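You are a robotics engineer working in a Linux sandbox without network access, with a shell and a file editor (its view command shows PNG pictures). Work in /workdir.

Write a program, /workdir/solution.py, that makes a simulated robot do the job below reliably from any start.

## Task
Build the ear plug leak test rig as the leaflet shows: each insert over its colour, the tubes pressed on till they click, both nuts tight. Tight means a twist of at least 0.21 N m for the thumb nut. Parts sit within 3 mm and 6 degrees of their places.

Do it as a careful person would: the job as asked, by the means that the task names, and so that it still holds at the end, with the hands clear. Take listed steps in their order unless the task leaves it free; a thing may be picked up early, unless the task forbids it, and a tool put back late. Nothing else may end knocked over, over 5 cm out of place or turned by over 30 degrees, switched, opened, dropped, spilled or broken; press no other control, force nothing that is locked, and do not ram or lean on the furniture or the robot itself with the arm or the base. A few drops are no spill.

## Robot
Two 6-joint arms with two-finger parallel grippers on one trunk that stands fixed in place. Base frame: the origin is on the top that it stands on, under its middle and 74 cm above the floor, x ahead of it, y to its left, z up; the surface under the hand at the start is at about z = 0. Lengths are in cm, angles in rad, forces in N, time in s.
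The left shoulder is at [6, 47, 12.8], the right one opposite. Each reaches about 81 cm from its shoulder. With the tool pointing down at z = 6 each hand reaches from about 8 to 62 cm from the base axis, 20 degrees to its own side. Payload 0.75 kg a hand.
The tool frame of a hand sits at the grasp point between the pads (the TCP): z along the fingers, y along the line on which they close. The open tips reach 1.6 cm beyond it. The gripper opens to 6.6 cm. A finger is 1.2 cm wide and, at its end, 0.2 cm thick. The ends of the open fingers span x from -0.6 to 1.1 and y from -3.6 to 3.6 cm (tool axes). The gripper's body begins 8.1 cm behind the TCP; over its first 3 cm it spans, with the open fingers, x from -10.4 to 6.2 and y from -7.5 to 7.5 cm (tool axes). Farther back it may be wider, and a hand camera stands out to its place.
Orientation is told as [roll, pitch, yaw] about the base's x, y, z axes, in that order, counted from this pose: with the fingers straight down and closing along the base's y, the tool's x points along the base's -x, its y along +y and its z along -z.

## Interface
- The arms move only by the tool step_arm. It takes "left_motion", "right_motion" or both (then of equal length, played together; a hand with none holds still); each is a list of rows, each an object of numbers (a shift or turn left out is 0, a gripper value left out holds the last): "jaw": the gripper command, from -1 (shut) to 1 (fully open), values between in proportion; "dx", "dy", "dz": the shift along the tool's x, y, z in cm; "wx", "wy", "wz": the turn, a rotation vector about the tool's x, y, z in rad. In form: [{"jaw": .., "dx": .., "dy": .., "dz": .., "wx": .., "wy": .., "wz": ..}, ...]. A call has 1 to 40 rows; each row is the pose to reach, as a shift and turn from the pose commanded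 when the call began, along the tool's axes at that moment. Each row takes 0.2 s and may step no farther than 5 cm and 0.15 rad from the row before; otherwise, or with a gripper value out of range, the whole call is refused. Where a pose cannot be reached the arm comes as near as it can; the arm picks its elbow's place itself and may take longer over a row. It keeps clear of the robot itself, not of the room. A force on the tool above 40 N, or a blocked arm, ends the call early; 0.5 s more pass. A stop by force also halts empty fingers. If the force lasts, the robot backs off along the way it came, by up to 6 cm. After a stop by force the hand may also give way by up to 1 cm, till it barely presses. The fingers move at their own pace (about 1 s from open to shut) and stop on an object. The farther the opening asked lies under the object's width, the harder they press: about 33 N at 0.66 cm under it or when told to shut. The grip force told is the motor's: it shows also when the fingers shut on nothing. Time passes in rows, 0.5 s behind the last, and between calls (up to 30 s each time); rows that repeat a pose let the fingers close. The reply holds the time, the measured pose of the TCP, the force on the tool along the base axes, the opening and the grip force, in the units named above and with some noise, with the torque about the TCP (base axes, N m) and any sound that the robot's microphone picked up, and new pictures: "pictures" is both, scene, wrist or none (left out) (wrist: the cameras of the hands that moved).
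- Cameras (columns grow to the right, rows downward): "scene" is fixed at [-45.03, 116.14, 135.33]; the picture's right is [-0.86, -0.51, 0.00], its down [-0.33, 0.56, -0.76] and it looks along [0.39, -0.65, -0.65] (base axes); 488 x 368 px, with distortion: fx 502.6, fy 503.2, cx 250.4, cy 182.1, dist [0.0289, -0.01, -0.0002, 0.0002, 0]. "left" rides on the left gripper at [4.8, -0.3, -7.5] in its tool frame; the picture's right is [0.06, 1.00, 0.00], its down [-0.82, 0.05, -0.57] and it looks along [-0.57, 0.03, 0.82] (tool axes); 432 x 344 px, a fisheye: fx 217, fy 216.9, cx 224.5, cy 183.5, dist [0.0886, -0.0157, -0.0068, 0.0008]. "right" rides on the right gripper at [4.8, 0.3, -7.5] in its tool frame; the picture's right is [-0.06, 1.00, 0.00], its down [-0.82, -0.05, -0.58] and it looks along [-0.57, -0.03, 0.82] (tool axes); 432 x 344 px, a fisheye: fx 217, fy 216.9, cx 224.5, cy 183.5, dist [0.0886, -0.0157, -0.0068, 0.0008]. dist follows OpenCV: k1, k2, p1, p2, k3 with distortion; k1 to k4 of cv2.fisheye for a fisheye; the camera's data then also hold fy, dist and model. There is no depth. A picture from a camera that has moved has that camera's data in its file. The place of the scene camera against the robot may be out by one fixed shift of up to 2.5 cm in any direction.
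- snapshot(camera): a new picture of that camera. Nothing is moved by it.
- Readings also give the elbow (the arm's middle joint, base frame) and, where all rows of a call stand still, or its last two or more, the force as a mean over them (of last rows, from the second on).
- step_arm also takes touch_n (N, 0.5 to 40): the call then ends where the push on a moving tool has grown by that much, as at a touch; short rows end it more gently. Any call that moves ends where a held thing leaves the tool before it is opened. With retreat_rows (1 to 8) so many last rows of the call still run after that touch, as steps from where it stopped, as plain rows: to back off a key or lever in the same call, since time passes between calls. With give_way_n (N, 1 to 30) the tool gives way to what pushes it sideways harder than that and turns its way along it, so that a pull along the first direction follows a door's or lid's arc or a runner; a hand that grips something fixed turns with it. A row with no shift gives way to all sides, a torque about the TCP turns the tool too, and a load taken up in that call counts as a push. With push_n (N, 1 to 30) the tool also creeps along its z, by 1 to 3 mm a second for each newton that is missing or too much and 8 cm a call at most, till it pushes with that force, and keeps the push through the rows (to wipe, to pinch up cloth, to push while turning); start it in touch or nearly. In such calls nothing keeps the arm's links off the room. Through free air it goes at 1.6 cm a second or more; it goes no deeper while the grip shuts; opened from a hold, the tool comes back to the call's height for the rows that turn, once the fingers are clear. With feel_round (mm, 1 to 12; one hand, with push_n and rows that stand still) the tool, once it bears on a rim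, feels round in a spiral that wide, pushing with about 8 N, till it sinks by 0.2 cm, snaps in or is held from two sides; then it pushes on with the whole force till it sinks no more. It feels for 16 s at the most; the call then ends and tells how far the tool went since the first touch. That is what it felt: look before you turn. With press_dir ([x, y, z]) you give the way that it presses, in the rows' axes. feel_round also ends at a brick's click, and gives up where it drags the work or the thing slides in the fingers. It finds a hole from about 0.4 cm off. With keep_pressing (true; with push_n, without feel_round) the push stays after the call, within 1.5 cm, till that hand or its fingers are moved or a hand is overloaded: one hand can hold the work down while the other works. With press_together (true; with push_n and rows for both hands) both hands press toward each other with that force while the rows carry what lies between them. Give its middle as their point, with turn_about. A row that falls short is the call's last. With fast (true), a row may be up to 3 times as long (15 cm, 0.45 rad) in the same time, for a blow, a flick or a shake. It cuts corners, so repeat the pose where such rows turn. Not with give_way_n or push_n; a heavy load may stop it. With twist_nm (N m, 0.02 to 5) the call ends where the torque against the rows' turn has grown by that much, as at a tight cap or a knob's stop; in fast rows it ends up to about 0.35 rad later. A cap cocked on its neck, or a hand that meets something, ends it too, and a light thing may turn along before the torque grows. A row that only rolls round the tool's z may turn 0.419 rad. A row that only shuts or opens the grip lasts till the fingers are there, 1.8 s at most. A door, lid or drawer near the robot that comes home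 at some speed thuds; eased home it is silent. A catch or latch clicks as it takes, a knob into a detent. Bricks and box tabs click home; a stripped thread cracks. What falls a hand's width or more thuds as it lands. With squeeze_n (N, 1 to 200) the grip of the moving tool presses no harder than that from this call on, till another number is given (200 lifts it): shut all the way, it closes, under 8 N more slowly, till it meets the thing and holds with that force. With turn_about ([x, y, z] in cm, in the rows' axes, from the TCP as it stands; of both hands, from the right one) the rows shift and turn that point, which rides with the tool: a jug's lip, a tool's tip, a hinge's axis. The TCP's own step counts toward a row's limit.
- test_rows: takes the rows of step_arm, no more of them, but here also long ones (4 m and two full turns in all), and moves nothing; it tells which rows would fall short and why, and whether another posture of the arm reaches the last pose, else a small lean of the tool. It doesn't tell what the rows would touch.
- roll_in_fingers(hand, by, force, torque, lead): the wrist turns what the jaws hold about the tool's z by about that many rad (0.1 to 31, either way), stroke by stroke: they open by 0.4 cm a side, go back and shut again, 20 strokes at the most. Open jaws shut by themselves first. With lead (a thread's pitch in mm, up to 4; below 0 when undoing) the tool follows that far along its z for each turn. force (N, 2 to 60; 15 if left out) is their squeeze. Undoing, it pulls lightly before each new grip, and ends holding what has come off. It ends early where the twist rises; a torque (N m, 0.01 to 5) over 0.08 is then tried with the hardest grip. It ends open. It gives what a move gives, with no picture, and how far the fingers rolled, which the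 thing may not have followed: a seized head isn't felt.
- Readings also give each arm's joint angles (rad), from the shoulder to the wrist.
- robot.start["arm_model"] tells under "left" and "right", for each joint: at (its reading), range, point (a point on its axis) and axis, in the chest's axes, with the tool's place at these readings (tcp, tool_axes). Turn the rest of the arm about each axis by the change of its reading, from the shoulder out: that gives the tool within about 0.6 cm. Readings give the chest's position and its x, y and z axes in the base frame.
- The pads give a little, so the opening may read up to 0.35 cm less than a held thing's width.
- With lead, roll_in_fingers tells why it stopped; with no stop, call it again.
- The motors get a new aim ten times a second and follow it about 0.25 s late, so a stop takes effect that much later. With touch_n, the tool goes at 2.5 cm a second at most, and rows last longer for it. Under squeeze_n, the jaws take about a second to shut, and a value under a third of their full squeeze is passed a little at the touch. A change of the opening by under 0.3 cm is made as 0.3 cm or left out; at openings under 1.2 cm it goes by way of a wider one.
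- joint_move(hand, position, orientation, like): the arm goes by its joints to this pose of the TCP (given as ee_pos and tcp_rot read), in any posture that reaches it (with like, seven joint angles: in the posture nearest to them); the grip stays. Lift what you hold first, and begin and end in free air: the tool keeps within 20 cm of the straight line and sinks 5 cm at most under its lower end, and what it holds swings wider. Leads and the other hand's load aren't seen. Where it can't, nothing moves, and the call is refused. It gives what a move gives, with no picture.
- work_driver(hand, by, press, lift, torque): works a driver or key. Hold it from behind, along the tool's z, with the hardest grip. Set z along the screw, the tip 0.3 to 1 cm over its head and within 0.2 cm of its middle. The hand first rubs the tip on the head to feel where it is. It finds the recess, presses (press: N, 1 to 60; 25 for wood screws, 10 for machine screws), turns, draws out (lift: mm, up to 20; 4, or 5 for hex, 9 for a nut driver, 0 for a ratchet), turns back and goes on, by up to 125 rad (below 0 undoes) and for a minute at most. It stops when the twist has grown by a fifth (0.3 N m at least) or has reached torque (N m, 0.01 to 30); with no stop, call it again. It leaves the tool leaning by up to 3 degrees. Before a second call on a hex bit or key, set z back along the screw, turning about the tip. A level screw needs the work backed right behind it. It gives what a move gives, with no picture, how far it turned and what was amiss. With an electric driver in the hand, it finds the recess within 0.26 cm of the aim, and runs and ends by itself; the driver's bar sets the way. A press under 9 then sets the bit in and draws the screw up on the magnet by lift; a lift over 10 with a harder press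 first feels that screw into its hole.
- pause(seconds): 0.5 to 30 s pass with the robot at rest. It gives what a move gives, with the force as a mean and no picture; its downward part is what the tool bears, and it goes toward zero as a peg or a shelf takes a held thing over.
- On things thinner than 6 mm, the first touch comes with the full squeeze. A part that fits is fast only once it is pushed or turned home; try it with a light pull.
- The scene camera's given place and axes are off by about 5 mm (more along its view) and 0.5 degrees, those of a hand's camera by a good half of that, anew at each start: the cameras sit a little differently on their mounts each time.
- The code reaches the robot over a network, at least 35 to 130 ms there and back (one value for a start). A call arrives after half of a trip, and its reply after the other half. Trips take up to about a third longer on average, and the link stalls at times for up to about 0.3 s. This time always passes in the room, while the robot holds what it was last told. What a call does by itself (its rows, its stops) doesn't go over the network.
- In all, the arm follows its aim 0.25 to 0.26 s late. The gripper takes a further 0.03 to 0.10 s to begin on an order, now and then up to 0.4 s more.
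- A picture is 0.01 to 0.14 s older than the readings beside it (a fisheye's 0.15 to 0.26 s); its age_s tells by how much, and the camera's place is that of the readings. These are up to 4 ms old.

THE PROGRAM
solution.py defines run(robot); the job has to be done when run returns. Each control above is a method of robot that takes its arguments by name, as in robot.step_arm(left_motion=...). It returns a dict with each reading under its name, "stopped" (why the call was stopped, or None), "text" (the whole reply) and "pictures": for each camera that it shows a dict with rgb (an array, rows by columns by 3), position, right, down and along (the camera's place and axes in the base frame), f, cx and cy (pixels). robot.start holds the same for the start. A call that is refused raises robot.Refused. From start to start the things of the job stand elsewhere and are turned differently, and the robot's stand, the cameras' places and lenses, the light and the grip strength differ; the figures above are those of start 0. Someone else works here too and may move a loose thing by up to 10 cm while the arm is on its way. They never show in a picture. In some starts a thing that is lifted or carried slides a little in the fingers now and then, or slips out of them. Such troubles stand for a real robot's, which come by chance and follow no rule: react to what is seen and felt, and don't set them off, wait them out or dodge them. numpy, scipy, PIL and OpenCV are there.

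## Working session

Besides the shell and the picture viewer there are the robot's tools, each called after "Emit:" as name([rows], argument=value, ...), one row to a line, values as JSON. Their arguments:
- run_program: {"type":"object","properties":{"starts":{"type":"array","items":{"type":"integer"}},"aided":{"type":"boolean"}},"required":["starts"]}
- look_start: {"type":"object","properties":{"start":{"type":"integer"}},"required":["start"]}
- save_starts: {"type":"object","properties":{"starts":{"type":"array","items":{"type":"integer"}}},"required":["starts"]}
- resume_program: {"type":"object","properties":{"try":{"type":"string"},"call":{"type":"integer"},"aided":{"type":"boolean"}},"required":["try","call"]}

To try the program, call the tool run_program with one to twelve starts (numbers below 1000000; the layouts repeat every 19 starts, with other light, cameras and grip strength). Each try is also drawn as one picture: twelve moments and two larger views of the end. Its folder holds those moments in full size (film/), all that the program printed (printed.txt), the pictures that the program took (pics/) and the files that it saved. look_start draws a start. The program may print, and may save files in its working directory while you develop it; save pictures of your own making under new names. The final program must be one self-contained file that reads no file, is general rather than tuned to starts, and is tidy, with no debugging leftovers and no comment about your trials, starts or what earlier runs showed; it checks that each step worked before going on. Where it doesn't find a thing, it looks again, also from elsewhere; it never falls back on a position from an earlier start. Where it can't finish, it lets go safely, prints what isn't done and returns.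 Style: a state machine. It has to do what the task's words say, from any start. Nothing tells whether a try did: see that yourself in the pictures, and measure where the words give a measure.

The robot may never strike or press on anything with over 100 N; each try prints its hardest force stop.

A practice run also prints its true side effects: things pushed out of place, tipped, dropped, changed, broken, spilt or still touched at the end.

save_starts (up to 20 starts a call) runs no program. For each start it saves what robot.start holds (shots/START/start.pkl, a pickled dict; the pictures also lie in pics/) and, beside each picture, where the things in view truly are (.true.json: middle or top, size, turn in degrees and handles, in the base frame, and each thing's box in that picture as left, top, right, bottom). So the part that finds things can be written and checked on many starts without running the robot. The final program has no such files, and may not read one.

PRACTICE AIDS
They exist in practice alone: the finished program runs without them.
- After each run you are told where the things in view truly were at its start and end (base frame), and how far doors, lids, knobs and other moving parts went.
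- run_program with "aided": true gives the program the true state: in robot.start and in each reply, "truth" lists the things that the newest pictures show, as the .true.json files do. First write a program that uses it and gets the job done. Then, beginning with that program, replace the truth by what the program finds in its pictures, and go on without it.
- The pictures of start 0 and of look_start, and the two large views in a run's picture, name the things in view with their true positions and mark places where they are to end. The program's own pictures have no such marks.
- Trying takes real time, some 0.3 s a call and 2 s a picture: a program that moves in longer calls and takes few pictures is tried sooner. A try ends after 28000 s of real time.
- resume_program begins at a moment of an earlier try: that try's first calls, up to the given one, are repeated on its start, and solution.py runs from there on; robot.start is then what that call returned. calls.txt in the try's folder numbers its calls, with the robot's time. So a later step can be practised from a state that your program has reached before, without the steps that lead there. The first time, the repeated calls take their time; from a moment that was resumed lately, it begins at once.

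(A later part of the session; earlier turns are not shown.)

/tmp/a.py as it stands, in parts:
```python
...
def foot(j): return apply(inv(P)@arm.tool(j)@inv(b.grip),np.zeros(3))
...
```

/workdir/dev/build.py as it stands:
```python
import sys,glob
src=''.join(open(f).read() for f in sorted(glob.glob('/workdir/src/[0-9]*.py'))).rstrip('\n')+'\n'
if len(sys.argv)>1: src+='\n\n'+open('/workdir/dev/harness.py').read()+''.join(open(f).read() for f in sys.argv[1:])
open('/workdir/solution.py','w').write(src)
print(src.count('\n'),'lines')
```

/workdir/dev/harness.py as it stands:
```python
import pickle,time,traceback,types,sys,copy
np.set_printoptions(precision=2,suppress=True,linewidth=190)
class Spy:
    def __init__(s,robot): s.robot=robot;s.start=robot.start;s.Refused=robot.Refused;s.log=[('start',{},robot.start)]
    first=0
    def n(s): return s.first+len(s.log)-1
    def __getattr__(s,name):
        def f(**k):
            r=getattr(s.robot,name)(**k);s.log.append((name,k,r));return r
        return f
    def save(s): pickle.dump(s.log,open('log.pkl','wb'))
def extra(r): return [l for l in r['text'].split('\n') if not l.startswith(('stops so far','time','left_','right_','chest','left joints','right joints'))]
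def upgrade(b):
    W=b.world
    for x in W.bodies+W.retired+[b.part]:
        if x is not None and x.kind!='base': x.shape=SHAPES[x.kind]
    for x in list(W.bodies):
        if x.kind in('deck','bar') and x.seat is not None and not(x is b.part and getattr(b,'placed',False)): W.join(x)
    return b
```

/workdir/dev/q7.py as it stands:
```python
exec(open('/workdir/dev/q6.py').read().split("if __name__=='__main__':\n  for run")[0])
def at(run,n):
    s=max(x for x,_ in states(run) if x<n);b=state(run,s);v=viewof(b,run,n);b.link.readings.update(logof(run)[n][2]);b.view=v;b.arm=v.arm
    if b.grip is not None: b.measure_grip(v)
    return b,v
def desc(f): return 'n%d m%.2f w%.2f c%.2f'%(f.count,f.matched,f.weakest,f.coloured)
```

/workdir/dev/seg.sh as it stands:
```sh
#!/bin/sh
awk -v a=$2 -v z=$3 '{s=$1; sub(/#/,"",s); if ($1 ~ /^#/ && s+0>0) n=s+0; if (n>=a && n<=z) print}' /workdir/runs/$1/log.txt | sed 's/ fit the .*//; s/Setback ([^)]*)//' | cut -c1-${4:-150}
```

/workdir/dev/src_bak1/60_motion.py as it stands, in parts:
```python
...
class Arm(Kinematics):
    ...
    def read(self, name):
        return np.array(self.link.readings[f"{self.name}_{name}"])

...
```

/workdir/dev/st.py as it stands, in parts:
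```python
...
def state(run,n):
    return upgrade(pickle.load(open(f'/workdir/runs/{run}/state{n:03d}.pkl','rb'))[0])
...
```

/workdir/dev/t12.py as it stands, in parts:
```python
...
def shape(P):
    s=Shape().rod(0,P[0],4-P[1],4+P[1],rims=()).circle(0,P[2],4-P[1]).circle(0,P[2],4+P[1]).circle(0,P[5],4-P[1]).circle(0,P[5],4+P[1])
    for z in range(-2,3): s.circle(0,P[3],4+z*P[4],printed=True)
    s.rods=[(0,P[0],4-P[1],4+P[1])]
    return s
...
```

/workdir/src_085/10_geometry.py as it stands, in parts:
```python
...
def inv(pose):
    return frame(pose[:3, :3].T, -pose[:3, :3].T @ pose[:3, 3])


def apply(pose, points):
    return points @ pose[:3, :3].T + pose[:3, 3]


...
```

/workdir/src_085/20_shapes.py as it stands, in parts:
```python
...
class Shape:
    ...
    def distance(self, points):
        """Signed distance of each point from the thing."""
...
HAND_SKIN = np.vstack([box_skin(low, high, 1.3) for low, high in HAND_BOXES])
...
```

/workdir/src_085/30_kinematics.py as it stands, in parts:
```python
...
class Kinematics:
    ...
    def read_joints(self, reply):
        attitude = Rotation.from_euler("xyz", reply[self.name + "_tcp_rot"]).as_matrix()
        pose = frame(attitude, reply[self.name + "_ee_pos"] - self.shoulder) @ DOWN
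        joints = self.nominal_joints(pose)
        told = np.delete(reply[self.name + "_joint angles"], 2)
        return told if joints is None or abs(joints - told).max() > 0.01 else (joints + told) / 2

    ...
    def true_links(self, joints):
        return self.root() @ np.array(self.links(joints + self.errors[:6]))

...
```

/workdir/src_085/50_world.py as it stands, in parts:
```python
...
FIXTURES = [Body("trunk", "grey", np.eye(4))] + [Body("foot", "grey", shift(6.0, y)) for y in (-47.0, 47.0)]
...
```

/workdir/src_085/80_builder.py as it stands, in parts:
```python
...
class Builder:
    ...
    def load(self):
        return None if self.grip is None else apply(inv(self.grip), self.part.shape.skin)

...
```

```bash
cd /workdir && cat > dev/q26.py <<'EOF'
exec(open('/workdir/dev/q7.py').read())
import glob
arms=state('086_start153',356).arms
def gap(arm,j):
    links=arm.true_links(j);hand=apply(links[-1],HAND_SKIN);foot=FIXTURES[1 if arm.side<0 else 2]
    return foot.shape.distance(apply(inv(foot.pose),hand)).min(), FIXTURES[0].shape.distance(hand).min()
for run in sorted(glob.glob('/workdir/runs/086*')+glob.glob('/workdir/runs/077*')+glob.glob('/workdir/runs/076*')+glob.glob('/workdir/runs/072*')):
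    L=pickle.load(open(run+'/log.pkl','rb'));out=[]
    for n in (L if isinstance(L,dict) else range(len(L))):
        r=L[n][2] if L[n] else None
        if not r or 'text' not in r: continue
        for a in arms:
            g=gap(a,a.read_joints(r))
            if min(g)<1.6 or 'out of reach' in r['text'] and a.name+' hand out' in r['text']: out.append('%d%s %.1f/%.1f%s'%(n,a.name[0],*g,'!' if 'out of reach' in r['text'] else ''))
    if out: print(run[-12:],out[:14])
EOF
python dev/q26.py
```

```text
072_start114 ['167r 20.3/0.9', '168r 20.3/0.8', '169r 20.3/0.9', '170r 20.4/0.9', '171r 19.4/0.9', '172r 19.0/0.9', '173r 18.8/0.9', '174r 18.7/0.9', '175r 18.7/0.9', '176r 20.0/0.9', '177r 20.2/0.9']
072_start120 ['416r 37.4/1.3', '417r 37.4/1.3', '418r 37.2/1.1', '419r 37.0/1.1', '420r 36.9/1.2', '421r 36.7/1.2', '422r 36.6/1.2', '423r 36.6/1.2', '424r 36.6/1.2', '425r 36.6/1.2', '426r 36.6/1.1', '427r 36.6/1.2', '428r 37.3/1.1', '429r 37.4/1.1']
076_start119 ['306r 37.4/1.4', '307r 37.3/1.3', '308r 37.3/1.3', '309r 37.3/1.3', '310r 37.3/1.3', '391r 35.7/1.6', '392r 35.7/1.6', '393r 35.6/1.6', '492r 22.5/1.1', '493r 22.5/1.0', '494r 22.5/1.0', '495r 22.5/1.0', '496r 21.3/0.8', '497r 20.6/0.7']
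076_start122 ['457l 23.0/1.5', '458l 23.0/1.2', '459l 22.9/1.3']
076_start123 ['368l 36.9/1.6', '369l 36.9/1.6', '370l 36.9/1.6', '371l 36.9/1.6', '583l 34.4/1.6', '584l 34.4/1.6', '585l 34.4/1.6']
076_start124 ['178r 32.7/1.3', '179r 32.7/1.1', '180r 32.7/1.1', '181r 32.9/1.1', '182r 32.3/1.3', '183r 31.7/1.3', '184r 31.6/1.2', '185r 31.7/1.2', '186r 31.6/1.2', '187r 32.9/1.2', '188r 32.9/1.2']
076_start125 ['411r 35.1/1.3', '412r 35.2/1.3', '442l 32.5/1.0', '443l 32.3/0.6', '444l 32.3/0.6']
076_start131 ['351l 35.2/1.5', '352l 35.2/1.4', '353l 35.0/1.4', '354l 34.9/1.4', '355l 34.7/1.5', '356l 34.5/1.5', '357l 34.2/1.4', '358l 34.1/1.4', '359l 34.1/1.4', '360l 34.1/1.4', '361l 34.1/1.4', '362l 34.1/1.4', '363l 34.9/1.4', '364l 34.9/1.4']
076_start133 ['57l 21.7/1.5', '58l 21.6/1.5', '59l 21.7/1.5', '62l 20.3/1.6', '160r 20.4/1.1', '161r 20.3/1.1', '162r 20.3/1.1', '163r 20.5/1.2', '164r 19.5/1.1', '165r 19.0/1.2', '166r 18.9/1.1', '167r 19.0/1.1', '168r 18.9/1.0', '169r 20.2/1.2']
077_start134 ['335r 4.0/25.0!']
077_start135 ['317r 25.8/1.6', '318r 25.6/1.5', '319r 25.5/1.2', '320r 25.5/1.3', '555l 17.0/1.6']
077_start138 ['332r 35.6/1.6', '510r 24.9/0.8', '511r 24.9/0.9', '512r 24.9/0.9', '513r 25.0/0.7', '514r 24.0/0.8', '515r 23.7/0.7', '516r 23.6/0.6', '517r 23.5/0.6', '518r 23.4/0.7', '519r 25.0/0.8', '520r 25.0/0.7']
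077_start139 ['406r 37.4/1.2', '407r 37.5/1.1', '408r 37.3/1.2', '409r 37.2/1.2', '410r 37.1/1.2', '411r 36.8/1.2', '412r 36.7/1.2', '413r 36.6/1.2', '414r 36.6/1.1', '415r 36.6/1.2', '416r 36.5/1.1', '417r 36.6/1.1', '418r 37.5/1.3', '419r 37.5/1.3']
077_start141 ['477l 23.1/1.4', '478l 23.0/1.2', '479l 23.0/1.1']
077_start142 ['348l 36.9/1.6', '558l 34.4/1.6']
086_start153 ['364r 3.8/25.0!', '374r 4.1/25.0!', '439r 4.1/24.9!', '449r 4.0/25.0!']
086_start154 ['338r 25.7/1.5', '339r 25.7/1.5', '417r 25.8/1.6', '418r 25.6/1.6', '419r 25.5/1.4', '420r 25.5/1.5']
086_start157 ['525r 22.5/0.7', '526r 22.5/0.7', '527r 22.5/0.8', '528r 22.3/0.9', '529r 21.4/0.8', '530r 20.7/0.7', '531r 20.4/0.7', '532r 20.3/0.6', '533r 20.2/0.7', '534r 22.4/0.8', '535r 22.4/0.8']
086_start158 ['366r 37.4/1.3', '367r 37.4/1.2', '368r 37.2/1.1', '369r 37.1/1.1', '370r 36.9/1.1', '371r 36.8/1.1', '372r 36.8/1.3', '373r 36.6/1.1', '374r 36.6/1.1', '375r 36.6/1.1', '376r 36.6/1.1', '377r 36.6/1.1', '378r 37.5/1.2', '379r 37.6/1.2']
086_start160 ['507l 23.1/1.1', '508l 23.1/0.9', '509l 23.1/1.0']
086_start162 ['186r 31.4/1.2', '187r 31.7/1.2', '188r 31.8/1.2', '189r 31.6/1.0', '190r 31.0/1.0', '191r 30.5/1.0', '192r 30.3/1.0', '193r 30.3/0.8', '194r 30.3/0.9', '195r 31.6/0.9', '196r 31.8/1.0']
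086_start163 ['227r 23.7/1.4', '228r 23.6/1.1', '229r 23.6/1.1', '391r 35.1/1.2', '392r 35.2/1.3', '421l 32.8/1.5', '422l 32.9/1.5', '423l 32.9/1.5', '424l 33.0/1.5', '425l 32.2/1.5', '426l 31.8/1.4', '427l 31.7/1.0', '428l 31.7/0.9', '429l 31.8/0.9']
```

```bash
cd /workdir && cat > dev/q26.py <<'EOF'
exec(open('/workdir/dev/q7.py').read())
import glob
arms=state('086_start153',356).arms
def gap(arm,j):
    links=arm.true_links(j);hand=apply(links[-1],HAND_SKIN);foot=FIXTURES[1 if arm.side<0 else 2]
    d=foot.shape.distance(apply(inv(foot.pose),hand));k=d.argmin()
    return d[k],hand[k],HAND_SKIN[k]
for run in sorted(glob.glob('/workdir/runs/0[5-8]*')):
    try: L=pickle.load(open(run+'/log.pkl','rb'))
    except Exception: continue
    out=[]
    for n in (L if isinstance(L,dict) else range(len(L))):
        r=L[n][2] if L[n] else None
        if not r or 'text' not in r: continue
        for a in arms:
            if abs(r[a.name+'_ee_pos'][1])<25 or r[a.name+'_ee_pos'][2]>20: 
                if not a.name+' hand out' in r['text']: continue
            g=gap(a,a.read_joints(r));bad=a.name+' hand out' in r['text']
            if g[0]<5 or bad: out.append((not bad,round(g[0],1),n,a.name[0],g[1].round(0).tolist(),g[2].round(0).tolist(),r['text'].split('approached as far as the arm can:')[1][:60] if bad else ''))
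    if out:
        print(run[-12:],[o for o in sorted(out) if not o[0]][:1],[o[1:-1] for o in sorted(out) if o[0]][:1])
EOF
python dev/q26.py | cut -c1-260
```

```text
/053_start60 [] [(np.float64(4.8), 571, 'l', [5.0, 31.0, 7.0], [1.0, 8.0, -8.0])]
/053_start68 [] [(np.float64(2.6), 546, 'l', [19.0, 44.0, 8.0], [3.0, -8.0, -8.0])]
/053_start74 [] [(np.float64(4.1), 277, 'r', [4.0, -33.0, 9.0], [0.0, 8.0, -8.0])]
/053_start75 [] [(np.float64(4.5), 285, 'r', [18.0, -39.0, 9.0], [1.0, 8.0, -8.0])]
/059_start79 [] [(np.float64(3.4), 489, 'l', [5.0, 33.0, 6.0], [3.0, 8.0, -8.0])]
/059_start80 [] [(np.float64(3.6), 575, 'l', [18.0, 40.0, 8.0], [1.0, -8.0, -8.0])]
/059_start81 [] [(np.float64(4.9), 114, 'l', [19.0, 41.0, 10.0], [0.0, 8.0, -8.0])]
/059_start82 [] [(np.float64(3.0), 418, 'r', [8.0, -33.0, 7.0], [-4.0, 8.0, -11.0])]
/060_start87 [] [(np.float64(2.4), 582, 'l', [18.0, 44.0, 8.0], [3.0, -8.0, -8.0])]
/060_start93 [] [(np.float64(4.7), 386, 'r', [3.0, -32.0, 9.0], [-1.0, -8.0, -8.0])]
/060_start94 [] [(np.float64(4.4), 335, 'r', [17.0, -39.0, 9.0], [1.0, 8.0, -8.0])]
/060_start95 [] [(np.float64(4.6), 345, 'r', [18.0, -39.0, 9.0], [1.0, 8.0, -8.0])]
071_start101 [] [(np.float64(4.2), 266, 'r', [15.0, -42.0, 19.0], [4.0, 4.0, -22.0])]
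071_start107 [] [(np.float64(5.0), 580, 'l', [10.0, 32.0, 7.0], [3.0, 8.0, -9.0])]
/071_start96 [] [(np.float64(3.3), 350, 'r', [14.0, -37.0, 9.0], [0.0, 8.0, -8.0])]
/071_start98 [] [(np.float64(3.2), 562, 'l', [5.0, 33.0, 6.0], [3.0, 8.0, -8.0])]
/071_start99 [] [(np.float64(3.0), 631, 'l', [17.0, 40.0, 8.0], [1.0, -8.0, -8.0])]
072_start113 [] [(np.float64(4.6), 267, 'r', [17.0, -39.0, 9.0], [1.0, 8.0, -8.0])]
072_start114 [] [(np.float64(4.7), 407, 'r', [18.0, -39.0, 9.0], [1.0, 8.0, -8.0])]
072_start115 [] [(np.float64(3.3), 341, 'r', [14.0, -37.0, 9.0], [0.0, 8.0, -8.0])]
072_start117 [] [(np.float64(3.2), 543, 'l', [5.0, 33.0, 6.0], [3.0, 8.0, -8.0])]
072_start118 [] [(np.float64(2.3), 618, 'l', [17.0, 41.0, 8.0], [3.0, -8.0, -8.0])]
072_start120 [] [(np.float64(4.2), 358, 'r', [15.0, -42.0, 19.0], [4.0, 4.0, -22.0])]
076_start119 [] [(np.float64(5.0), 80, 'l', [19.0, 41.0, 10.0], [0.0, 8.0, -8.0])]
076_start131 [] [(np.float64(3.9), 240, 'r', [4.0, -33.0, 9.0], [0.0, 8.0, -8.0])]
076_start132 [] [(np.float64(4.8), 312, 'r', [17.0, -39.0, 10.0], [1.0, 8.0, -8.0])]
076_start133 [] [(np.float64(4.8), 385, 'r', [19.0, -39.0, 9.0], [3.0, 8.0, -8.0])]
077_start126 [] [(np.float64(5.0), 517, 'l', [19.0, 39.0, 9.0], [1.0, -8.0, -8.0])]
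077_start134 [(False, np.float64(4.0), 335, 'r', [14.0, -36.0, 9.0], [-1.0, 8.0, -8.0], " row 8 (row 8: the arm would meet the robot's body; short by")] [(np.float64(3.2), 347, 'r', [14.0, -37.0, 9.0], [0.0, 8.0, -8.0])]
077_start137 [] [(np.float64(4.7), 131, 'r', [15.0, -40.0, 18.0], [-4.0, 8.0, -8.0])]
077_start139 [] [(np.float64(4.2), 347, 'r', [15.0, -42.0, 19.0], [4.0, 4.0, -22.0])]
077_start140 [] [(np.float64(4.6), 151, 'l', [16.0, 41.0, 17.0], [-2.0, -8.0, -8.0])]
077_start142 [] [(np.float64(4.7), 628, 'r', [20.0, -41.0, 8.0], [0.0, -8.0, -8.0])]
078_start144 [] [(np.float64(2.0), 695, 'l', [14.0, 44.0, 18.0], [-2.0, -8.0, -8.0])]
078_start145 [] [(np.float64(4.9), 608, 'l', [19.0, 40.0, 9.0], [3.0, -8.0, -8.0])]
078_start150 [] [(np.float64(4.0), 303, 'r', [4.0, -33.0, 9.0], [0.0, 8.0, -8.0])]
078_start151 [] [(np.float64(4.5), 383, 'r', [17.0, -39.0, 9.0], [1.0, 8.0, -8.0])]
078_start152 [] [(np.float64(4.7), 423, 'r', [19.0, -39.0, 8.0], [3.0, 8.0, -8.0])]
086_start153 [(False, np.float64(3.8), 364, 'r', [14.0, -36.0, 9.0], [-1.0, 8.0, -8.0], " row 9 (row 9: the arm would meet the robot's body; short by")] [(np.float64(3.6), 462, 'r', [14.0, -36.0, 8.0], [-1.0, -8.0, -8.0])]
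086_start156 [] [(np.float64(4.6), 129, 'r', [15.0, -39.0, 13.0], [-4.0, 8.0, -8.0])]
086_start157 [] [(np.float64(5.0), 82, 'l', [19.0, 41.0, 10.0], [0.0, 8.0, -8.0])]
086_start158 [] [(np.float64(4.2), 304, 'r', [15.0, -42.0, 19.0], [4.0, 4.0, -22.0])]
086_start164 [] [(np.float64(4.5), 526, 'l', [18.0, 40.0, 9.0], [3.0, -8.0, -8.0])]
```

```bash
cd /workdir && sed "s/^SHARE=.*/SHARE={'tray':0.6,'deck':0.6,'insert':0.0,'tube':0.0,'bar':0.8,'nut':0.6}/" dev/x15.py > dev/x19.py && python dev/build.py dev/dbg.py dev/x19.py
```

```text
2332 lines
```

Emit:
run_program(starts=[165,166,167,168,169,170,171,172,173,174])

```text
start 165: the program ran to its end; ended at 1800 s after 707 calls; force stops 0; side effects: none; picture: runs/087_start165/film.png
truly, at the start (base frame, cm): leak rig base middle [32.3, -2.6, 9.5], turned -91.0 degrees; drip tray middle [21.5, 5.5, 1.3], turned -96.0 degrees; deck plate middle [12.1, 30.8, 0.5], turned -15.0 degrees; canal insert middle [38.8, -29.4, 2.2], turned 108.0 degrees; canal insert middle [44.9, -0.4, 2.2], turned 162.0 degrees; canal insert middle [42.7, -8.2, 2.2], turned -65.0 degrees; clamp bar middle [39.0, -39.8, 0.6], turned 11.0 degrees; water tube middle [22.2, -19.6, 1.5], turned 12.0 degrees; water tube middle [11.3, -6.9, 1.5], turned -78.0 degrees; water tube middle [35.7, -21.7, 1.5], turned -92.0 degrees; thumb nut middle [44.1, 9.4, 0.8], turned 98.0 degrees; thumb nut middle [12.4, 9.0, 0.8], turned -10.0 degrees; leak rig leaflet middle [60.2, -4.2, 13.3], turned -90.0 degrees
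truly, at the end (base frame, cm): leak rig base middle [32.3, -2.6, 9.5], turned -91.0 degrees; drip tray middle [32.3, -2.5, 2.9], turned -91.0 degrees; deck plate middle [32.3, -2.6, 6.1], turned -91.0 degrees; canal insert middle [32.4, 2.6, 7.8], turned -160.0 degrees; canal insert middle [32.3, -2.6, 7.8], turned -166.0 degrees; canal insert middle [32.2, -7.8, 7.8], turned -52.0 degrees; clamp bar middle [32.3, -2.7, 16.4], turned 89.0 degrees; water tube middle [32.4, 2.6, 11.8], turned -151.0 degrees; water tube middle [32.3, -2.6, 11.8], turned 58.0 degrees; water tube middle [32.2, -7.8, 11.8], turned -160.0 degrees; thumb nut middle [32.1, -12.4, 18.5], turned 43.0 degrees; thumb nut middle [32.5, 7.2, 18.5], turned 144.0 degrees; teal swim shirt middle [33.3, 62.0, 3.0], its own corners (two of the hem, then the upper outer ends) [[25.6, 64.1, 0.2], [32.2, 59.1, 0.5], [32.1, 53.4, 0.1], [27.8, 70.9, 0.1]], the middle of its top edge [43.1, 59.5, 0.9], 18% lying open
left 0 real 2091 s
#115 carry deck: DROP over rig at [-8. -8. 13.]
#423 approach tube: the part is not where it was
#488 grasp bar: the arm has stopped (stopped in row 11 (right hand): the held thing le
#537 seat bar: DROP over rig at [-0.  0. 17.]
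#597 carry nut: DROP over rig at [-9. -1. 24.]

start 166: the program ran to its end; ended at 1841 s after 705 calls; force stops 0; side effects: leak deck was dropped, not set down; leak nut1 was dropped, not set down; leak bar was dropped, not set down; picture: runs/087_start166/film.png
truly, at the start (base frame, cm): leak rig base middle [34.0, 2.4, 9.5], turned 101.0 degrees; drip tray middle [22.5, -9.0, 1.3], turned -90.0 degrees; deck plate middle [26.5, 20.3, 0.5], turned 176.0 degrees; canal insert middle [22.8, -38.9, 2.2], turned -82.0 degrees; canal insert middle [30.8, -18.0, 2.2], turned -23.0 degrees; canal insert middle [10.8, -3.5, 2.2], turned -160.0 degrees; clamp bar middle [43.3, -42.2, 0.6], turned -40.0 degrees; water tube middle [43.7, -24.2, 1.5], turned 152.0 degrees; water tube middle [14.3, -17.9, 1.5], turned -62.0 degrees; water tube middle [46.1, -13.8, 1.5], turned -50.0 degrees; thumb nut middle [28.3, 30.8, 0.8], turned -78.0 degrees; thumb nut middle [22.5, 6.7, 0.8], turned -106.0 degrees; leak rig leaflet middle [60.4, -9.0, 13.3], turned -90.0 degrees
truly, at the end (base frame, cm): leak rig base middle [34.0, 2.4, 9.5], turned 101.0 degrees; drip tray middle [34.0, 2.3, 2.9], turned -79.0 degrees; deck plate middle [33.9, 2.4, 6.1], turned 101.0 degrees; canal insert middle [35.0, -2.6, 7.8], turned 17.0 degrees; canal insert middle [33.9, 2.4, 7.8], turned 14.0 degrees; canal insert middle [32.9, 7.6, 7.8], turned -160.0 degrees; clamp bar middle [33.9, 2.5, 16.4], turned 101.0 degrees; water tube middle [33.9, 2.4, 11.8], turned -108.0 degrees; water tube middle [35.0, -2.6, 11.8], turned -119.0 degrees; water tube middle [32.9, 7.6, 11.8], turned -6.0 degrees; thumb nut middle [35.9, -7.2, 18.5], turned -127.0 degrees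; thumb nut middle [32.1, 12.1, 18.5], turned -87.0 degrees; teal swim shirt middle [33.3, 57.0, 3.0], its own corners (two of the hem, then the upper outer ends) [[25.6, 59.1, 0.2], [32.2, 54.1, 0.5], [32.1, 48.4, 0.1], [27.8, 65.9, 0.1]], the middle of its top edge [43.1, 54.5, 0.9], 18% lying open
left 0 real 2082 s
#83 carry deck: DROP over rig at [ 7. 10. 24.]
#454 arrive bar: DROP over rig at [-2.  3. 21.]
#533 carry nut: DROP over rig at [-1.  6. 17.]
#654 arrive nut: DROP over rig at [10.  1. 21.]

start 167: the program ran to its end; ended at 2709 s after 721 calls; force stops 0; side effects: none; picture: runs/087_start167/film.png
truly, at the start (base frame, cm): leak rig base middle [33.0, -4.0, 9.5], turned -90.0 degrees; drip tray middle [23.9, -5.2, 1.3], turned -91.0 degrees; deck plate middle [41.0, 32.5, 0.5], turned -7.0 degrees; canal insert middle [20.8, -19.1, 2.2], turned 16.0 degrees; canal insert middle [13.2, -19.3, 2.2], turned 19.0 degrees; canal insert middle [45.3, 11.3, 2.2], turned -154.0 degrees; clamp bar middle [39.5, -32.3, 0.6], turned -13.0 degrees; water tube middle [12.7, -31.3, 1.5], turned -153.0 degrees; water tube middle [37.2, -23.8, 1.5], turned -77.0 degrees; water tube middle [44.3, -0.8, 1.5], turned -95.0 degrees; thumb nut middle [27.1, 14.5, 0.8], turned -55.0 degrees; thumb nut middle [15.7, 0.5, 0.8], turned -35.0 degrees; leak rig leaflet middle [60.4, -4.0, 13.3], turned -90.0 degrees
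truly, at the end (base frame, cm): leak rig base middle [33.0, -4.0, 9.5], turned -90.0 degrees; drip tray middle [31.4, -3.7, 3.4], turned -89.0 degrees; deck plate middle [41.0, 32.5, 0.5], turned -7.0 degrees; canal insert middle [20.8, -19.1, 2.2], turned 16.0 degrees; canal insert middle [13.2, -19.3, 2.2], turned 19.0 degrees; canal insert middle [45.3, 11.3, 2.2], turned -154.0 degrees; clamp bar middle [39.5, -32.3, 0.6], turned -13.0 degrees; water tube middle [12.7, -31.3, 1.5], turned -153.0 degrees; water tube middle [37.2, -23.8, 1.5], turned -77.0 degrees; water tube middle [44.3, -0.8, 1.5], turned -95.0 degrees; thumb nut middle [27.1, 14.5, 0.8], turned -55.0 degrees; thumb nut middle [15.7, 0.5, 0.8], turned -35.0 degrees
left 14 real 2580 s
#55 arrive tray: DROP over rig at [-0. -2. 12.]
#125 search tray: the grey tray is nowhere to be seen
#189 search tray: there is no free way for the arm
#335 search tray: the grey tray is nowhere to be seen
#402 search tray: there is no free way for the arm
#478 search tray: the grey tray is nowhere to be seen
#630 search tray: there is no free way for the arm

start 168: the program ran to its end; ended at 3007 s after 821 calls; force stops 0; side effects: none; picture: runs/087_start168/film.png
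truly, at the start (base frame, cm): leak rig base middle [31.3, -0.8, 9.5], turned -105.0 degrees; drip tray middle [12.7, 1.5, 1.3], turned 55.0 degrees; deck plate middle [30.1, 17.2, 0.5], turned 2.0 degrees; canal insert middle [37.8, -35.8, 2.2], turned -95.0 degrees; canal insert middle [18.4, -35.4, 2.2], turned -58.0 degrees; canal insert middle [23.6, 25.9, 2.2], turned -3.0 degrees; clamp bar middle [35.9, -28.6, 0.6], turned 0.0 degrees; water tube middle [26.6, -41.1, 1.5], turned 32.0 degrees; water tube middle [5.7, -21.9, 1.5], turned 90.0 degrees; water tube middle [17.0, -19.8, 1.5], turned -49.0 degrees; thumb nut middle [35.1, 27.5, 0.8], turned 171.0 degrees; thumb nut middle [11.8, 22.4, 0.8], turned -46.0 degrees; teal swim shirt middle [28.3, 62.0, 3.0], its own corners (two of the hem, then the upper outer ends) [[20.6, 64.1, 0.2], [27.2, 59.1, 0.5], [27.1, 53.4, 0.1], [22.8, 70.9, 0.1]], the middle of its top edge [38.1, 59.5, 0.9], 18% lying open
truly, at the end (base frame, cm): leak rig base middle [31.3, -0.8, 9.5], turned -105.0 degrees; drip tray middle [21.7, 2.0, 2.2], turned 72.0 degrees; deck plate middle [30.1, 17.2, 0.5], turned 2.0 degrees; canal insert middle [37.8, -35.8, 2.2], turned -95.0 degrees; canal insert middle [18.4, -35.4, 2.2], turned -58.0 degrees; canal insert middle [23.6, 25.9, 2.2], turned -3.0 degrees; clamp bar middle [35.9, -28.6, 0.6], turned 0.0 degrees; water tube middle [26.6, -41.1, 1.5], turned 32.0 degrees; water tube middle [5.7, -21.9, 1.5], turned 90.0 degrees; water tube middle [17.0, -19.8, 1.5], turned -49.0 degrees; thumb nut middle [35.1, 27.5, 0.8], turned 171.0 degrees; thumb nut middle [11.8, 22.4, 0.8], turned -46.0 degrees; teal swim shirt middle [28.3, 62.0, 3.0], its own corners (two of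 the hem, then the upper outer ends) [[20.6, 64.1, 0.2], [27.2, 59.1, 0.5], [27.1, 53.4, 0.1], [22.8, 70.9, 0.1]], the middle of its top edge [38.1, 59.5, 0.9], 18% lying open
left 14 real 2822 s
#54 arrive tray: DROP over rig at [ 0. -3. 14.]
#125 search tray: the grey tray is nowhere to be seen

start 169: the program ran to its end; ended at 2859 s after 768 calls; force stops 0; side effects: none; picture: runs/087_start169/film.png
truly, at the start (base frame, cm): leak rig base middle [27.7, -1.9, 9.5], turned -96.0 degrees; drip tray middle [14.6, -0.6, 1.3], turned -67.0 degrees; deck plate middle [29.4, 15.5, 0.5], turned 2.0 degrees; canal insert middle [9.6, -20.1, 2.2], turned -12.0 degrees; canal insert middle [34.7, -20.9, 2.2], turned -36.0 degrees; canal insert middle [16.3, -15.1, 2.2], turned 6.0 degrees; clamp bar middle [30.0, -30.3, 0.6], turned 3.0 degrees; water tube middle [42.1, -21.6, 1.5], turned 160.0 degrees; water tube middle [11.2, -31.0, 1.5], turned 55.0 degrees; water tube middle [40.1, -1.0, 1.5], turned 23.0 degrees; thumb nut middle [22.2, 24.8, 0.8], turned -154.0 degrees; thumb nut middle [6.9, 22.2, 0.8], turned 124.0 degrees; leak rig leaflet middle [55.4, -4.0, 13.3], turned -90.0 degrees
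truly, at the end (base frame, cm): leak rig base middle [27.7, -1.9, 9.5], turned -96.0 degrees; drip tray middle [22.6, -5.5, 3.0], turned -31.0 degrees; deck plate middle [29.4, 15.5, 0.5], turned 2.0 degrees; canal insert middle [9.6, -20.1, 2.2], turned -12.0 degrees; canal insert middle [34.7, -20.9, 2.2], turned -36.0 degrees; canal insert middle [16.3, -15.1, 2.2], turned 6.0 degrees; clamp bar middle [30.0, -30.3, 0.6], turned 3.0 degrees; water tube middle [42.1, -21.6, 1.5], turned 160.0 degrees; water tube middle [11.2, -31.0, 1.5], turned 55.0 degrees; water tube middle [42.7, -0.4, 1.5], turned 6.0 degrees; thumb nut middle [22.2, 24.8, 0.8], turned -154.0 degrees; thumb nut middle [6.9, 22.2, 0.8], turned 124.0 degrees; teal swim shirt middle [28.3, 62.0, 3.0], its own corners (two of the hem, then the upper outer ends) [[20.6, 64.1, 0.2], [27.2, 59.1, 0.5], [27.1, 53.4, 0.1], [22.8, 70.9, 0.1]], the middle of its top edge [38.2, 59.5, 0.9], 18% lying open
left 14 real 2696 s
#53 carry tray: DROP over rig at [ 0.  8. 22.]
#86 dislodge tray: the part lies out of reach
#163 search tray: the grey tray is nowhere to be seen
#228 search tray: there is no free way for the arm
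#296 search tray: the grey tray is nowhere to be seen

start 170: the program ran to its end; ended at 1595 s after 635 calls; force stops 0; side effects: none; picture: runs/087_start170/film.png
truly, at the start (base frame, cm): leak rig base middle [33.0, -9.0, 9.5], turned -90.0 degrees; drip tray middle [3.2, -28.1, 1.3], turned 49.0 degrees; deck plate middle [31.4, 14.6, 0.5], turned 23.0 degrees; canal insert middle [23.1, -10.4, 2.2], turned 69.0 degrees; canal insert middle [13.0, -3.2, 2.2], turned -12.0 degrees; canal insert middle [46.0, -1.3, 2.2], turned -176.0 degrees; clamp bar middle [36.9, -31.8, 0.6], turned -3.0 degrees; water tube middle [23.8, -44.9, 1.5], turned 167.0 degrees; water tube middle [44.5, -39.2, 1.5], turned -85.0 degrees; water tube middle [43.8, -18.8, 1.5], turned -71.0 degrees; thumb nut middle [24.4, 27.7, 0.8], turned 160.0 degrees; thumb nut middle [12.4, 3.6, 0.8], turned 144.0 degrees; leak rig leaflet middle [60.4, -9.0, 13.3], turned -90.0 degrees
truly, at the end (base frame, cm): leak rig base middle [31.9, -5.5, 9.5], turned -91.0 degrees; drip tray middle [32.0, -5.5, 2.9], turned 89.0 degrees; deck plate middle [31.8, -5.6, 6.1], turned -91.0 degrees; canal insert middle [32.0, -0.4, 7.8], turned 4.0 degrees; canal insert middle [31.9, -5.6, 7.8], turned -11.0 degrees; canal insert middle [31.8, -10.8, 7.8], turned 138.0 degrees; clamp bar middle [31.9, -5.5, 16.4], turned 89.0 degrees; water tube middle [32.0, -0.4, 11.8], turned -149.0 degrees; water tube middle [31.9, -5.6, 11.8], turned 57.0 degrees; water tube middle [31.8, -10.8, 11.8], turned 14.0 degrees; thumb nut middle [31.7, -15.3, 18.5], turned 158.0 degrees; thumb nut middle [32.1, 4.3, 18.5], turned 156.0 degrees; teal swim shirt middle [33.3, 57.0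, 3.0], its own corners (two of the hem, then the upper outer ends) [[25.6, 59.1, 0.2], [32.2, 54.1, 0.5], [32.1, 48.4, 0.1], [27.8, 65.9, 0.1]], the middle of its top edge [43.1, 54.5, 0.9], 18% lying open
left 0 real 1780 s
#489 arrive bar: DROP over rig at [-0.  0. 21.]
#511 carry nut: DROP over rig at [-11.   0.  20.]

start 171: the program ran to its end; ended at 1583 s after 644 calls; force stops 0; side effects: none; picture: runs/087_start171/film.png
truly, at the start (base frame, cm): leak rig base middle [32.3, -1.0, 9.5], turned -80.0 degrees; drip tray middle [17.8, 3.5, 1.3], turned -78.0 degrees; deck plate middle [35.0, 16.0, 0.5], turned 0.0 degrees; canal insert middle [6.1, -7.5, 2.2], turned -169.0 degrees; canal insert middle [27.0, -17.4, 2.2], turned -14.0 degrees; canal insert middle [36.4, 26.8, 2.2], turned -58.0 degrees; clamp bar middle [41.6, -35.2, 0.6], turned 74.0 degrees; water tube middle [45.5, 7.4, 1.5], turned 37.0 degrees; water tube middle [45.1, -2.0, 1.5], turned -97.0 degrees; water tube middle [17.5, -37.2, 1.5], turned 165.0 degrees; thumb nut middle [29.2, 24.5, 0.8], turned 117.0 degrees; thumb nut middle [12.8, 17.3, 0.8], turned -146.0 degrees; teal swim shirt middle [33.3, 62.0, 3.0], its own corners (two of the hem, then the upper outer ends) [[25.6, 64.1, 0.2], [32.2, 59.1, 0.5], [32.1, 53.4, 0.1], [27.8, 70.9, 0.1]], the middle of its top edge [43.2, 59.5, 0.9], 18% lying open
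truly, at the end (base frame, cm): leak rig base middle [32.3, -1.0, 9.5], turned -80.0 degrees; drip tray middle [32.3, -1.2, 2.9], turned -80.0 degrees; deck plate middle [32.3, -1.0, 6.1], turned 100.0 degrees; canal insert middle [31.4, 4.2, 7.8], turned -143.0 degrees; canal insert middle [32.3, -0.9, 7.8], turned -4.0 degrees; canal insert middle [33.2, -6.1, 7.8], turned -69.0 degrees; clamp bar middle [32.2, -1.1, 16.4], turned 100.0 degrees; water tube middle [32.3, -0.9, 11.8], turned -66.0 degrees; water tube middle [33.2, -6.1, 11.8], turned 25.0 degrees; water tube middle [31.4, 4.2, 11.8], turned -139.0 degrees; thumb nut middle [30.6, 8.6, 18.5], turned 99.0 degrees; thumb nut middle [34.0, -10.6, 18.5], turned -179.0 degrees; teal swim shirt middle [33.3, 62.0, 3.0], its own corners (two of the hem, then the upper outer ends) [[25.6, 64.1, 0.2], [32.2, 59.1, 0.5], [32.1, 53.4, 0.1], [27.8, 70.9, 0.1]], the middle of its top edge [43.2, 59.5, 0.9], 18% lying open
left 0 real 1826 s
#81 grasp deck: DROP over rig at [-16.   6.   5.]
#503 grasp nut: the fingers did not close on the part
#591 carry nut: DROP over rig at [ 9. -1. 21.]

start 172: the program ran to its end; ended at 2450 s after 908 calls; force stops 0; side effects: leak nut1 was dropped, not set down; leak bar was dropped, not set down; leak deck was dropped, not set down; picture: runs/087_start172/film.png
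truly, at the start (base frame, cm): leak rig base middle [36.8, -4.9, 9.5], turned -91.0 degrees; drip tray middle [18.8, -11.3, 1.3], turned -71.0 degrees; deck plate middle [40.7, 20.8, 0.5], turned 86.0 degrees; canal insert middle [18.7, 4.0, 2.2], turned 42.0 degrees; canal insert middle [45.1, -39.1, 2.2], turned 29.0 degrees; canal insert middle [27.9, 12.5, 2.2], turned 75.0 degrees; clamp bar middle [23.8, -28.0, 0.6], turned -22.0 degrees; water tube middle [21.2, -42.0, 1.5], turned 3.0 degrees; water tube middle [43.9, -23.6, 1.5], turned -32.0 degrees; water tube middle [33.4, -45.3, 1.5], turned -111.0 degrees; thumb nut middle [45.8, -8.2, 0.8], turned -51.0 degrees; thumb nut middle [18.8, 19.7, 0.8], turned 36.0 degrees; teal swim shirt middle [33.3, 57.0, 3.0], its own corners (two of the hem, then the upper outer ends) [[25.6, 59.1, 0.2], [32.2, 54.1, 0.5], [32.1, 48.4, 0.1], [27.8, 65.9, 0.1]], the middle of its top edge [43.2, 54.5, 0.9], 18% lying open
truly, at the end (base frame, cm): leak rig base middle [36.0, -2.7, 9.5], turned -91.0 degrees; drip tray middle [36.1, -2.6, 2.9], turned -91.0 degrees; deck plate middle [36.0, -2.7, 6.1], turned 89.0 degrees; canal insert middle [36.1, 2.5, 7.8], turned 58.0 degrees; canal insert middle [35.9, -2.8, 7.8], turned 100.0 degrees; canal insert middle [35.9, -7.9, 7.8], turned 70.0 degrees; clamp bar middle [35.9, -2.7, 16.4], turned -91.0 degrees; water tube middle [35.9, -2.8, 11.8], turned -62.0 degrees; water tube middle [35.9, -7.9, 11.8], turned -168.0 degrees; water tube middle [36.1, 2.5, 11.8], turned 29.0 degrees; thumb nut middle [36.2, 7.1, 18.5], turned -104.0 degrees; thumb nut middle [35.8, -12.5, 18.5], turned 58.0 degrees
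left 0 real 2731 s
#143 arrive deck: DROP over rig at [ 1.  0. 22.]
#592 arrive bar: DROP over rig at [ 1.  1. 21.]
#729 carry nut: DROP over rig at [-10.  -2.  20.]

start 173: the program ran to its end; ended at 2399 s after 907 calls; force stops 0; side effects: none; picture: runs/087_start173/film.png
truly, at the start (base frame, cm): leak rig base middle [28.0, -4.0, 9.5], turned -90.0 degrees; drip tray middle [13.9, 4.0, 1.3], turned 46.0 degrees; deck plate middle [30.2, 20.3, 0.5], turned -19.0 degrees; canal insert middle [11.5, -15.0, 2.2], turned 68.0 degrees; canal insert middle [27.1, -37.4, 2.2], turned -77.0 degrees; canal insert middle [13.9, 24.3, 2.2], turned 111.0 degrees; clamp bar middle [28.4, -26.3, 0.6], turned -8.0 degrees; water tube middle [5.2, -25.0, 1.5], turned 164.0 degrees; water tube middle [37.6, -2.0, 1.5], turned -56.0 degrees; water tube middle [37.3, -16.2, 1.5], turned 136.0 degrees; thumb nut middle [2.5, 13.9, 0.8], turned 80.0 degrees; thumb nut middle [37.5, 10.0, 0.8], turned -15.0 degrees; teal swim shirt middle [28.3, 62.0, 3.0], its own corners (two of the hem, then the upper outer ends) [[20.6, 64.1, 0.2], [27.2, 59.1, 0.5], [27.1, 53.4, 0.1], [22.8, 70.9, 0.1]], the middle of its top edge [38.1, 59.5, 0.9], 18% lying open
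truly, at the end (base frame, cm): leak rig base middle [27.9, -4.0, 9.5], turned -90.0 degrees; drip tray middle [27.9, -4.0, 2.9], turned 90.0 degrees; deck plate middle [27.9, -4.0, 6.1], turned -90.0 degrees; canal insert middle [27.9, 1.1, 7.8], turned -75.0 degrees; canal insert middle [27.9, -4.1, 7.8], turned -39.0 degrees; canal insert middle [27.8, -9.2, 7.8], turned -170.0 degrees; clamp bar middle [27.9, -4.0, 16.4], turned 90.0 degrees; water tube middle [27.9, 1.1, 11.8], turned -147.0 degrees; water tube middle [27.9, -4.1, 11.8], turned 105.0 degrees; water tube middle [27.8, -9.2, 11.8], turned -164.0 degrees; thumb nut middle [28.0, 5.8, 18.5], turned 82.0 degrees; thumb nut middle [27.9, -13.8, 18.5], turned -1.0 degrees; teal swim shirt middle [28.3, 62.0, 3.0], its own corners (two of the hem, then the upper outer ends) [[20.6, 64.1, 0.2], [27.2, 59.1, 0.5], [27.1, 53.4, 0.1], [22.8, 70.9, 0.1]], the middle of its top edge [38.1, 59.5, 0.9], 18% lying open
left 0 real 2790 s
#84 arrive deck: DROP over rig at [-1.  1. 21.]
#503 arrive bar: the part has slid in the fingers, or its place has moved
#689 carry nut: DROP over rig at [10. -0. 26.]
#708 check nut: the part is not in its place
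#734 grasp nut: the arm has stopped (stopped in row 9 (right hand): the held thing lef
#794 grasp nut: the arm has stopped (stopped in row 1 (right hand): the held thing lef
#829 arrive nut: the arm has stopped (stopped in row 32 (right hand): the held thing le

start 174: the program ran to its end; ended at 1949 s after 742 calls; force stops 0; side effects: none; picture: runs/087_start174/film.png
truly, at the start (base frame, cm): leak rig base middle [26.7, -7.0, 9.5], turned -85.0 degrees; drip tray middle [21.4, 19.7, 1.3], turned 89.0 degrees; deck plate middle [37.9, 25.2, 0.5], turned -97.0 degrees; canal insert middle [39.2, -9.7, 2.2], turned 59.0 degrees; canal insert middle [13.0, -17.5, 2.2], turned -137.0 degrees; canal insert middle [39.4, -1.2, 2.2], turned 101.0 degrees; clamp bar middle [33.0, -28.5, 0.6], turned 0.0 degrees; water tube middle [33.1, -38.4, 1.5], turned -114.0 degrees; water tube middle [13.1, -4.1, 1.5], turned -76.0 degrees; water tube middle [42.1, -21.4, 1.5], turned -137.0 degrees; thumb nut middle [29.1, 20.8, 0.8], turned 135.0 degrees; thumb nut middle [13.1, 26.5, 0.8], turned -179.0 degrees; leak rig leaflet middle [55.4, -4.0, 13.3], turned -90.0 degrees
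truly, at the end (base frame, cm): leak rig base middle [26.7, -7.0, 9.5], turned -85.0 degrees; drip tray middle [26.7, -7.0, 2.9], turned 95.0 degrees; deck plate middle [26.7, -6.9, 6.1], turned -85.0 degrees; canal insert middle [26.3, -1.7, 7.8], turned -40.0 degrees; canal insert middle [26.8, -6.9, 7.8], turned -147.0 degrees; canal insert middle [27.2, -12.1, 7.8], turned 67.0 degrees; clamp bar middle [26.7, -6.9, 16.4], turned 95.0 degrees; water tube middle [26.3, -1.7, 11.8], turned 35.0 degrees; water tube middle [27.2, -12.1, 11.8], turned 20.0 degrees; water tube middle [26.8, -6.9, 11.8], turned -127.0 degrees; thumb nut middle [25.9, 2.8, 18.5], turned 113.0 degrees; thumb nut middle [27.5, -16.7, 18.5], turned 132.0 degrees; teal swim shirt middle [28.3, 62.0, 3.0], its own corners (two of the hem, then the upper outer ends) [[20.6, 64.1, 0.2], [27.2, 59.1, 0.5], [27.1, 53.4, 0.1], [22.8, 70.9, 0.1]], the middle of its top edge [38.1, 59.5, 0.9], 18% lying open
left 0 real 2172 s
#53 carry tray: DROP over rig at [-7.  8. 12.]
#173 release deck: the way is out of reach
#209 approach insert: the part is not where it was
#349 approach tube: the part is not where it was
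#496 arrive bar: DROP over rig at [-1. -6. 21.]
#598 grasp nut: the arm has stopped (stopped in row 10 (left hand): the held thing lef
#655 grasp nut: the arm has stopped (stopped in row 9 (right hand): the held thing lef
#691 arrive nut: DROP over rig at [ 8. -1. 22.]
```

```bash
cd /workdir && cat dev/q12.py; for p in 047 053 059 060 071 072 076 077 086; do grep -H "SETBACK" runs/${p}_*/log.txt 2>/dev/null | grep "held thing" | sed 's/runs\///; s/\/log.txt:SETBACK//' | cut -c1-70; done | head -60; ls runs/087_start167/v*.jpg | head -12 | xargs -n1 basename | tr '\n' ' '; bash dev/seg.sh 087_start169 50 100 | cut -c1-200
```

```text
exec(open('/workdir/dev/q7.py').read())
import glob
for d in [r for p in sys.argv[1:] for r in sorted(glob.glob('/workdir/runs/'+p+'*'))]:
    run=d.split('/')[-1]
    try: S=states(run);L=logof(run)
    except Exception: continue
    for n,(name,k,r) in (L.items() if isinstance(L,dict) else enumerate(L)):
        if n and r['stopped']:
            s,nm=max(x for x in S if x[0]<n);b=state(run,s);a=b.arm.name
            print(run[-2:],n,nm,b.part.kind,r['stopped'][:40],'from',L[n-1][2][a+'_ee_pos'],'to',r[a+'_ee_pos'],'dt %.1f'%(r['time']-L[n-1][2]['time']),'rig',b.world.base.centre[:2].round(0),re.findall('heard:.*',r['text']))
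    _logs.clear()
047_start50 Setback (fit the nut at x = -9.8): the arm has stopped (st
047_start51 Setback (fit the bar at x = 0.0): the arm has stopped (sto
047_start54 Setback (fit the bar at x = 0.0): the arm has stopped (sto
047_start56 Setback (fit the deck at x = 0.0): the arm has stopped (st
047_start56 Setback (fit the bar at x = 0.0): the arm has stopped (sto
047_start59 Setback (fit the deck at x = 0.0): the arm has stopped (st
059_start82 Setback (fit the deck at x = 0.0): the arm has stopped (st
060_start87 Setback (fit the tray at x = 0.0): the arm has stopped (st
071_start107 Setback (fit the nut at x = -9.8): the arm has stopped (s
072_start112 Setback (fit the deck at x = 0.0): the arm has stopped (s
072_start120 Setback (fit the deck at x = 0.0): the arm has stopped (s
076_start119 Setback (fit the nut at x = 9.8): the arm has stopped (st
076_start132 Setback (fit the nut at x = 9.8): the arm has stopped (st
076_start133 Setback (fit the bar at x = 0.0): the arm has stopped (st
076_start133 Setback (fit the nut at x = -9.8): the arm has stopped (s
076_start133 Setback (fit the nut at x = 9.8): the arm has stopped (st
077_start134 Setback (fit the nut at x = 9.8): the arm has stopped (st
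077_start140 Setback (fit the tray at x = 0.0): the arm has stopped (s
077_start141 Setback (fit the deck at x = 0.0): the arm has stopped (s
077_start142 Setback (fit the nut at x = 9.8): the arm has stopped (st
v042.jpg v050.jpg v052.jpg v062.jpg v065.jpg v068.jpg v071.jpg v074.jpg v077.jpg v080.jpg v083.jpg v086.jpg    #50 look Bn grip d [-0.1 -0.2  0.2  0.7 -1.4  1. ]
#50 t179/251 carry
   #52 step_arm  heard: thud
SETBACK : DROP over rig at [ 0.  8. 22.]
#53 t189/260 recover
   #60 look Bld GONE tube
#60 t201/269 plan
#60 t201/269 search
   #63 look ldtiii
   recognise tray [18.4 -4.4  1.3] {0: 0} None
   recognise tray [44.  -2.4  1.3] {0: 0} None
   recognise tray [47.55  5.76  1.85] {3: 41} (array([47.55,  5.76,  1.85]), 'tilt 3', 1)
   #66 look Blt
   #69 look Bldbti
   #73 look Bldi base d 0.9 8.0 0.2
#73 t248/312 plan
#73 t248/312 search
   #76 look ldin
   #79 look ld
   #83 look Bldti base d -0.6 -8.3 0.0
   #86 look Bldiit base d -0.4 0.3 -0.0
#86 t291/347 plan
#86 t291/347 choose
#86 t291/349 dislodge
SETBACK : the part lies out of reach
#86 t291/350 recover
   #88 look Bldiit
#88 t298/356 plan
#88 t298/356 search
   #92 look Bltit
   recognise tray [20.  -4.   1.3] {0: 0} None
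   #96 look Bldnt
   recognise tray [20.  -4.   1.3] {0: 0} None
   #99 look Bldt
   recognise tray [19.6 -5.2  1.3] {0: 0} None
```

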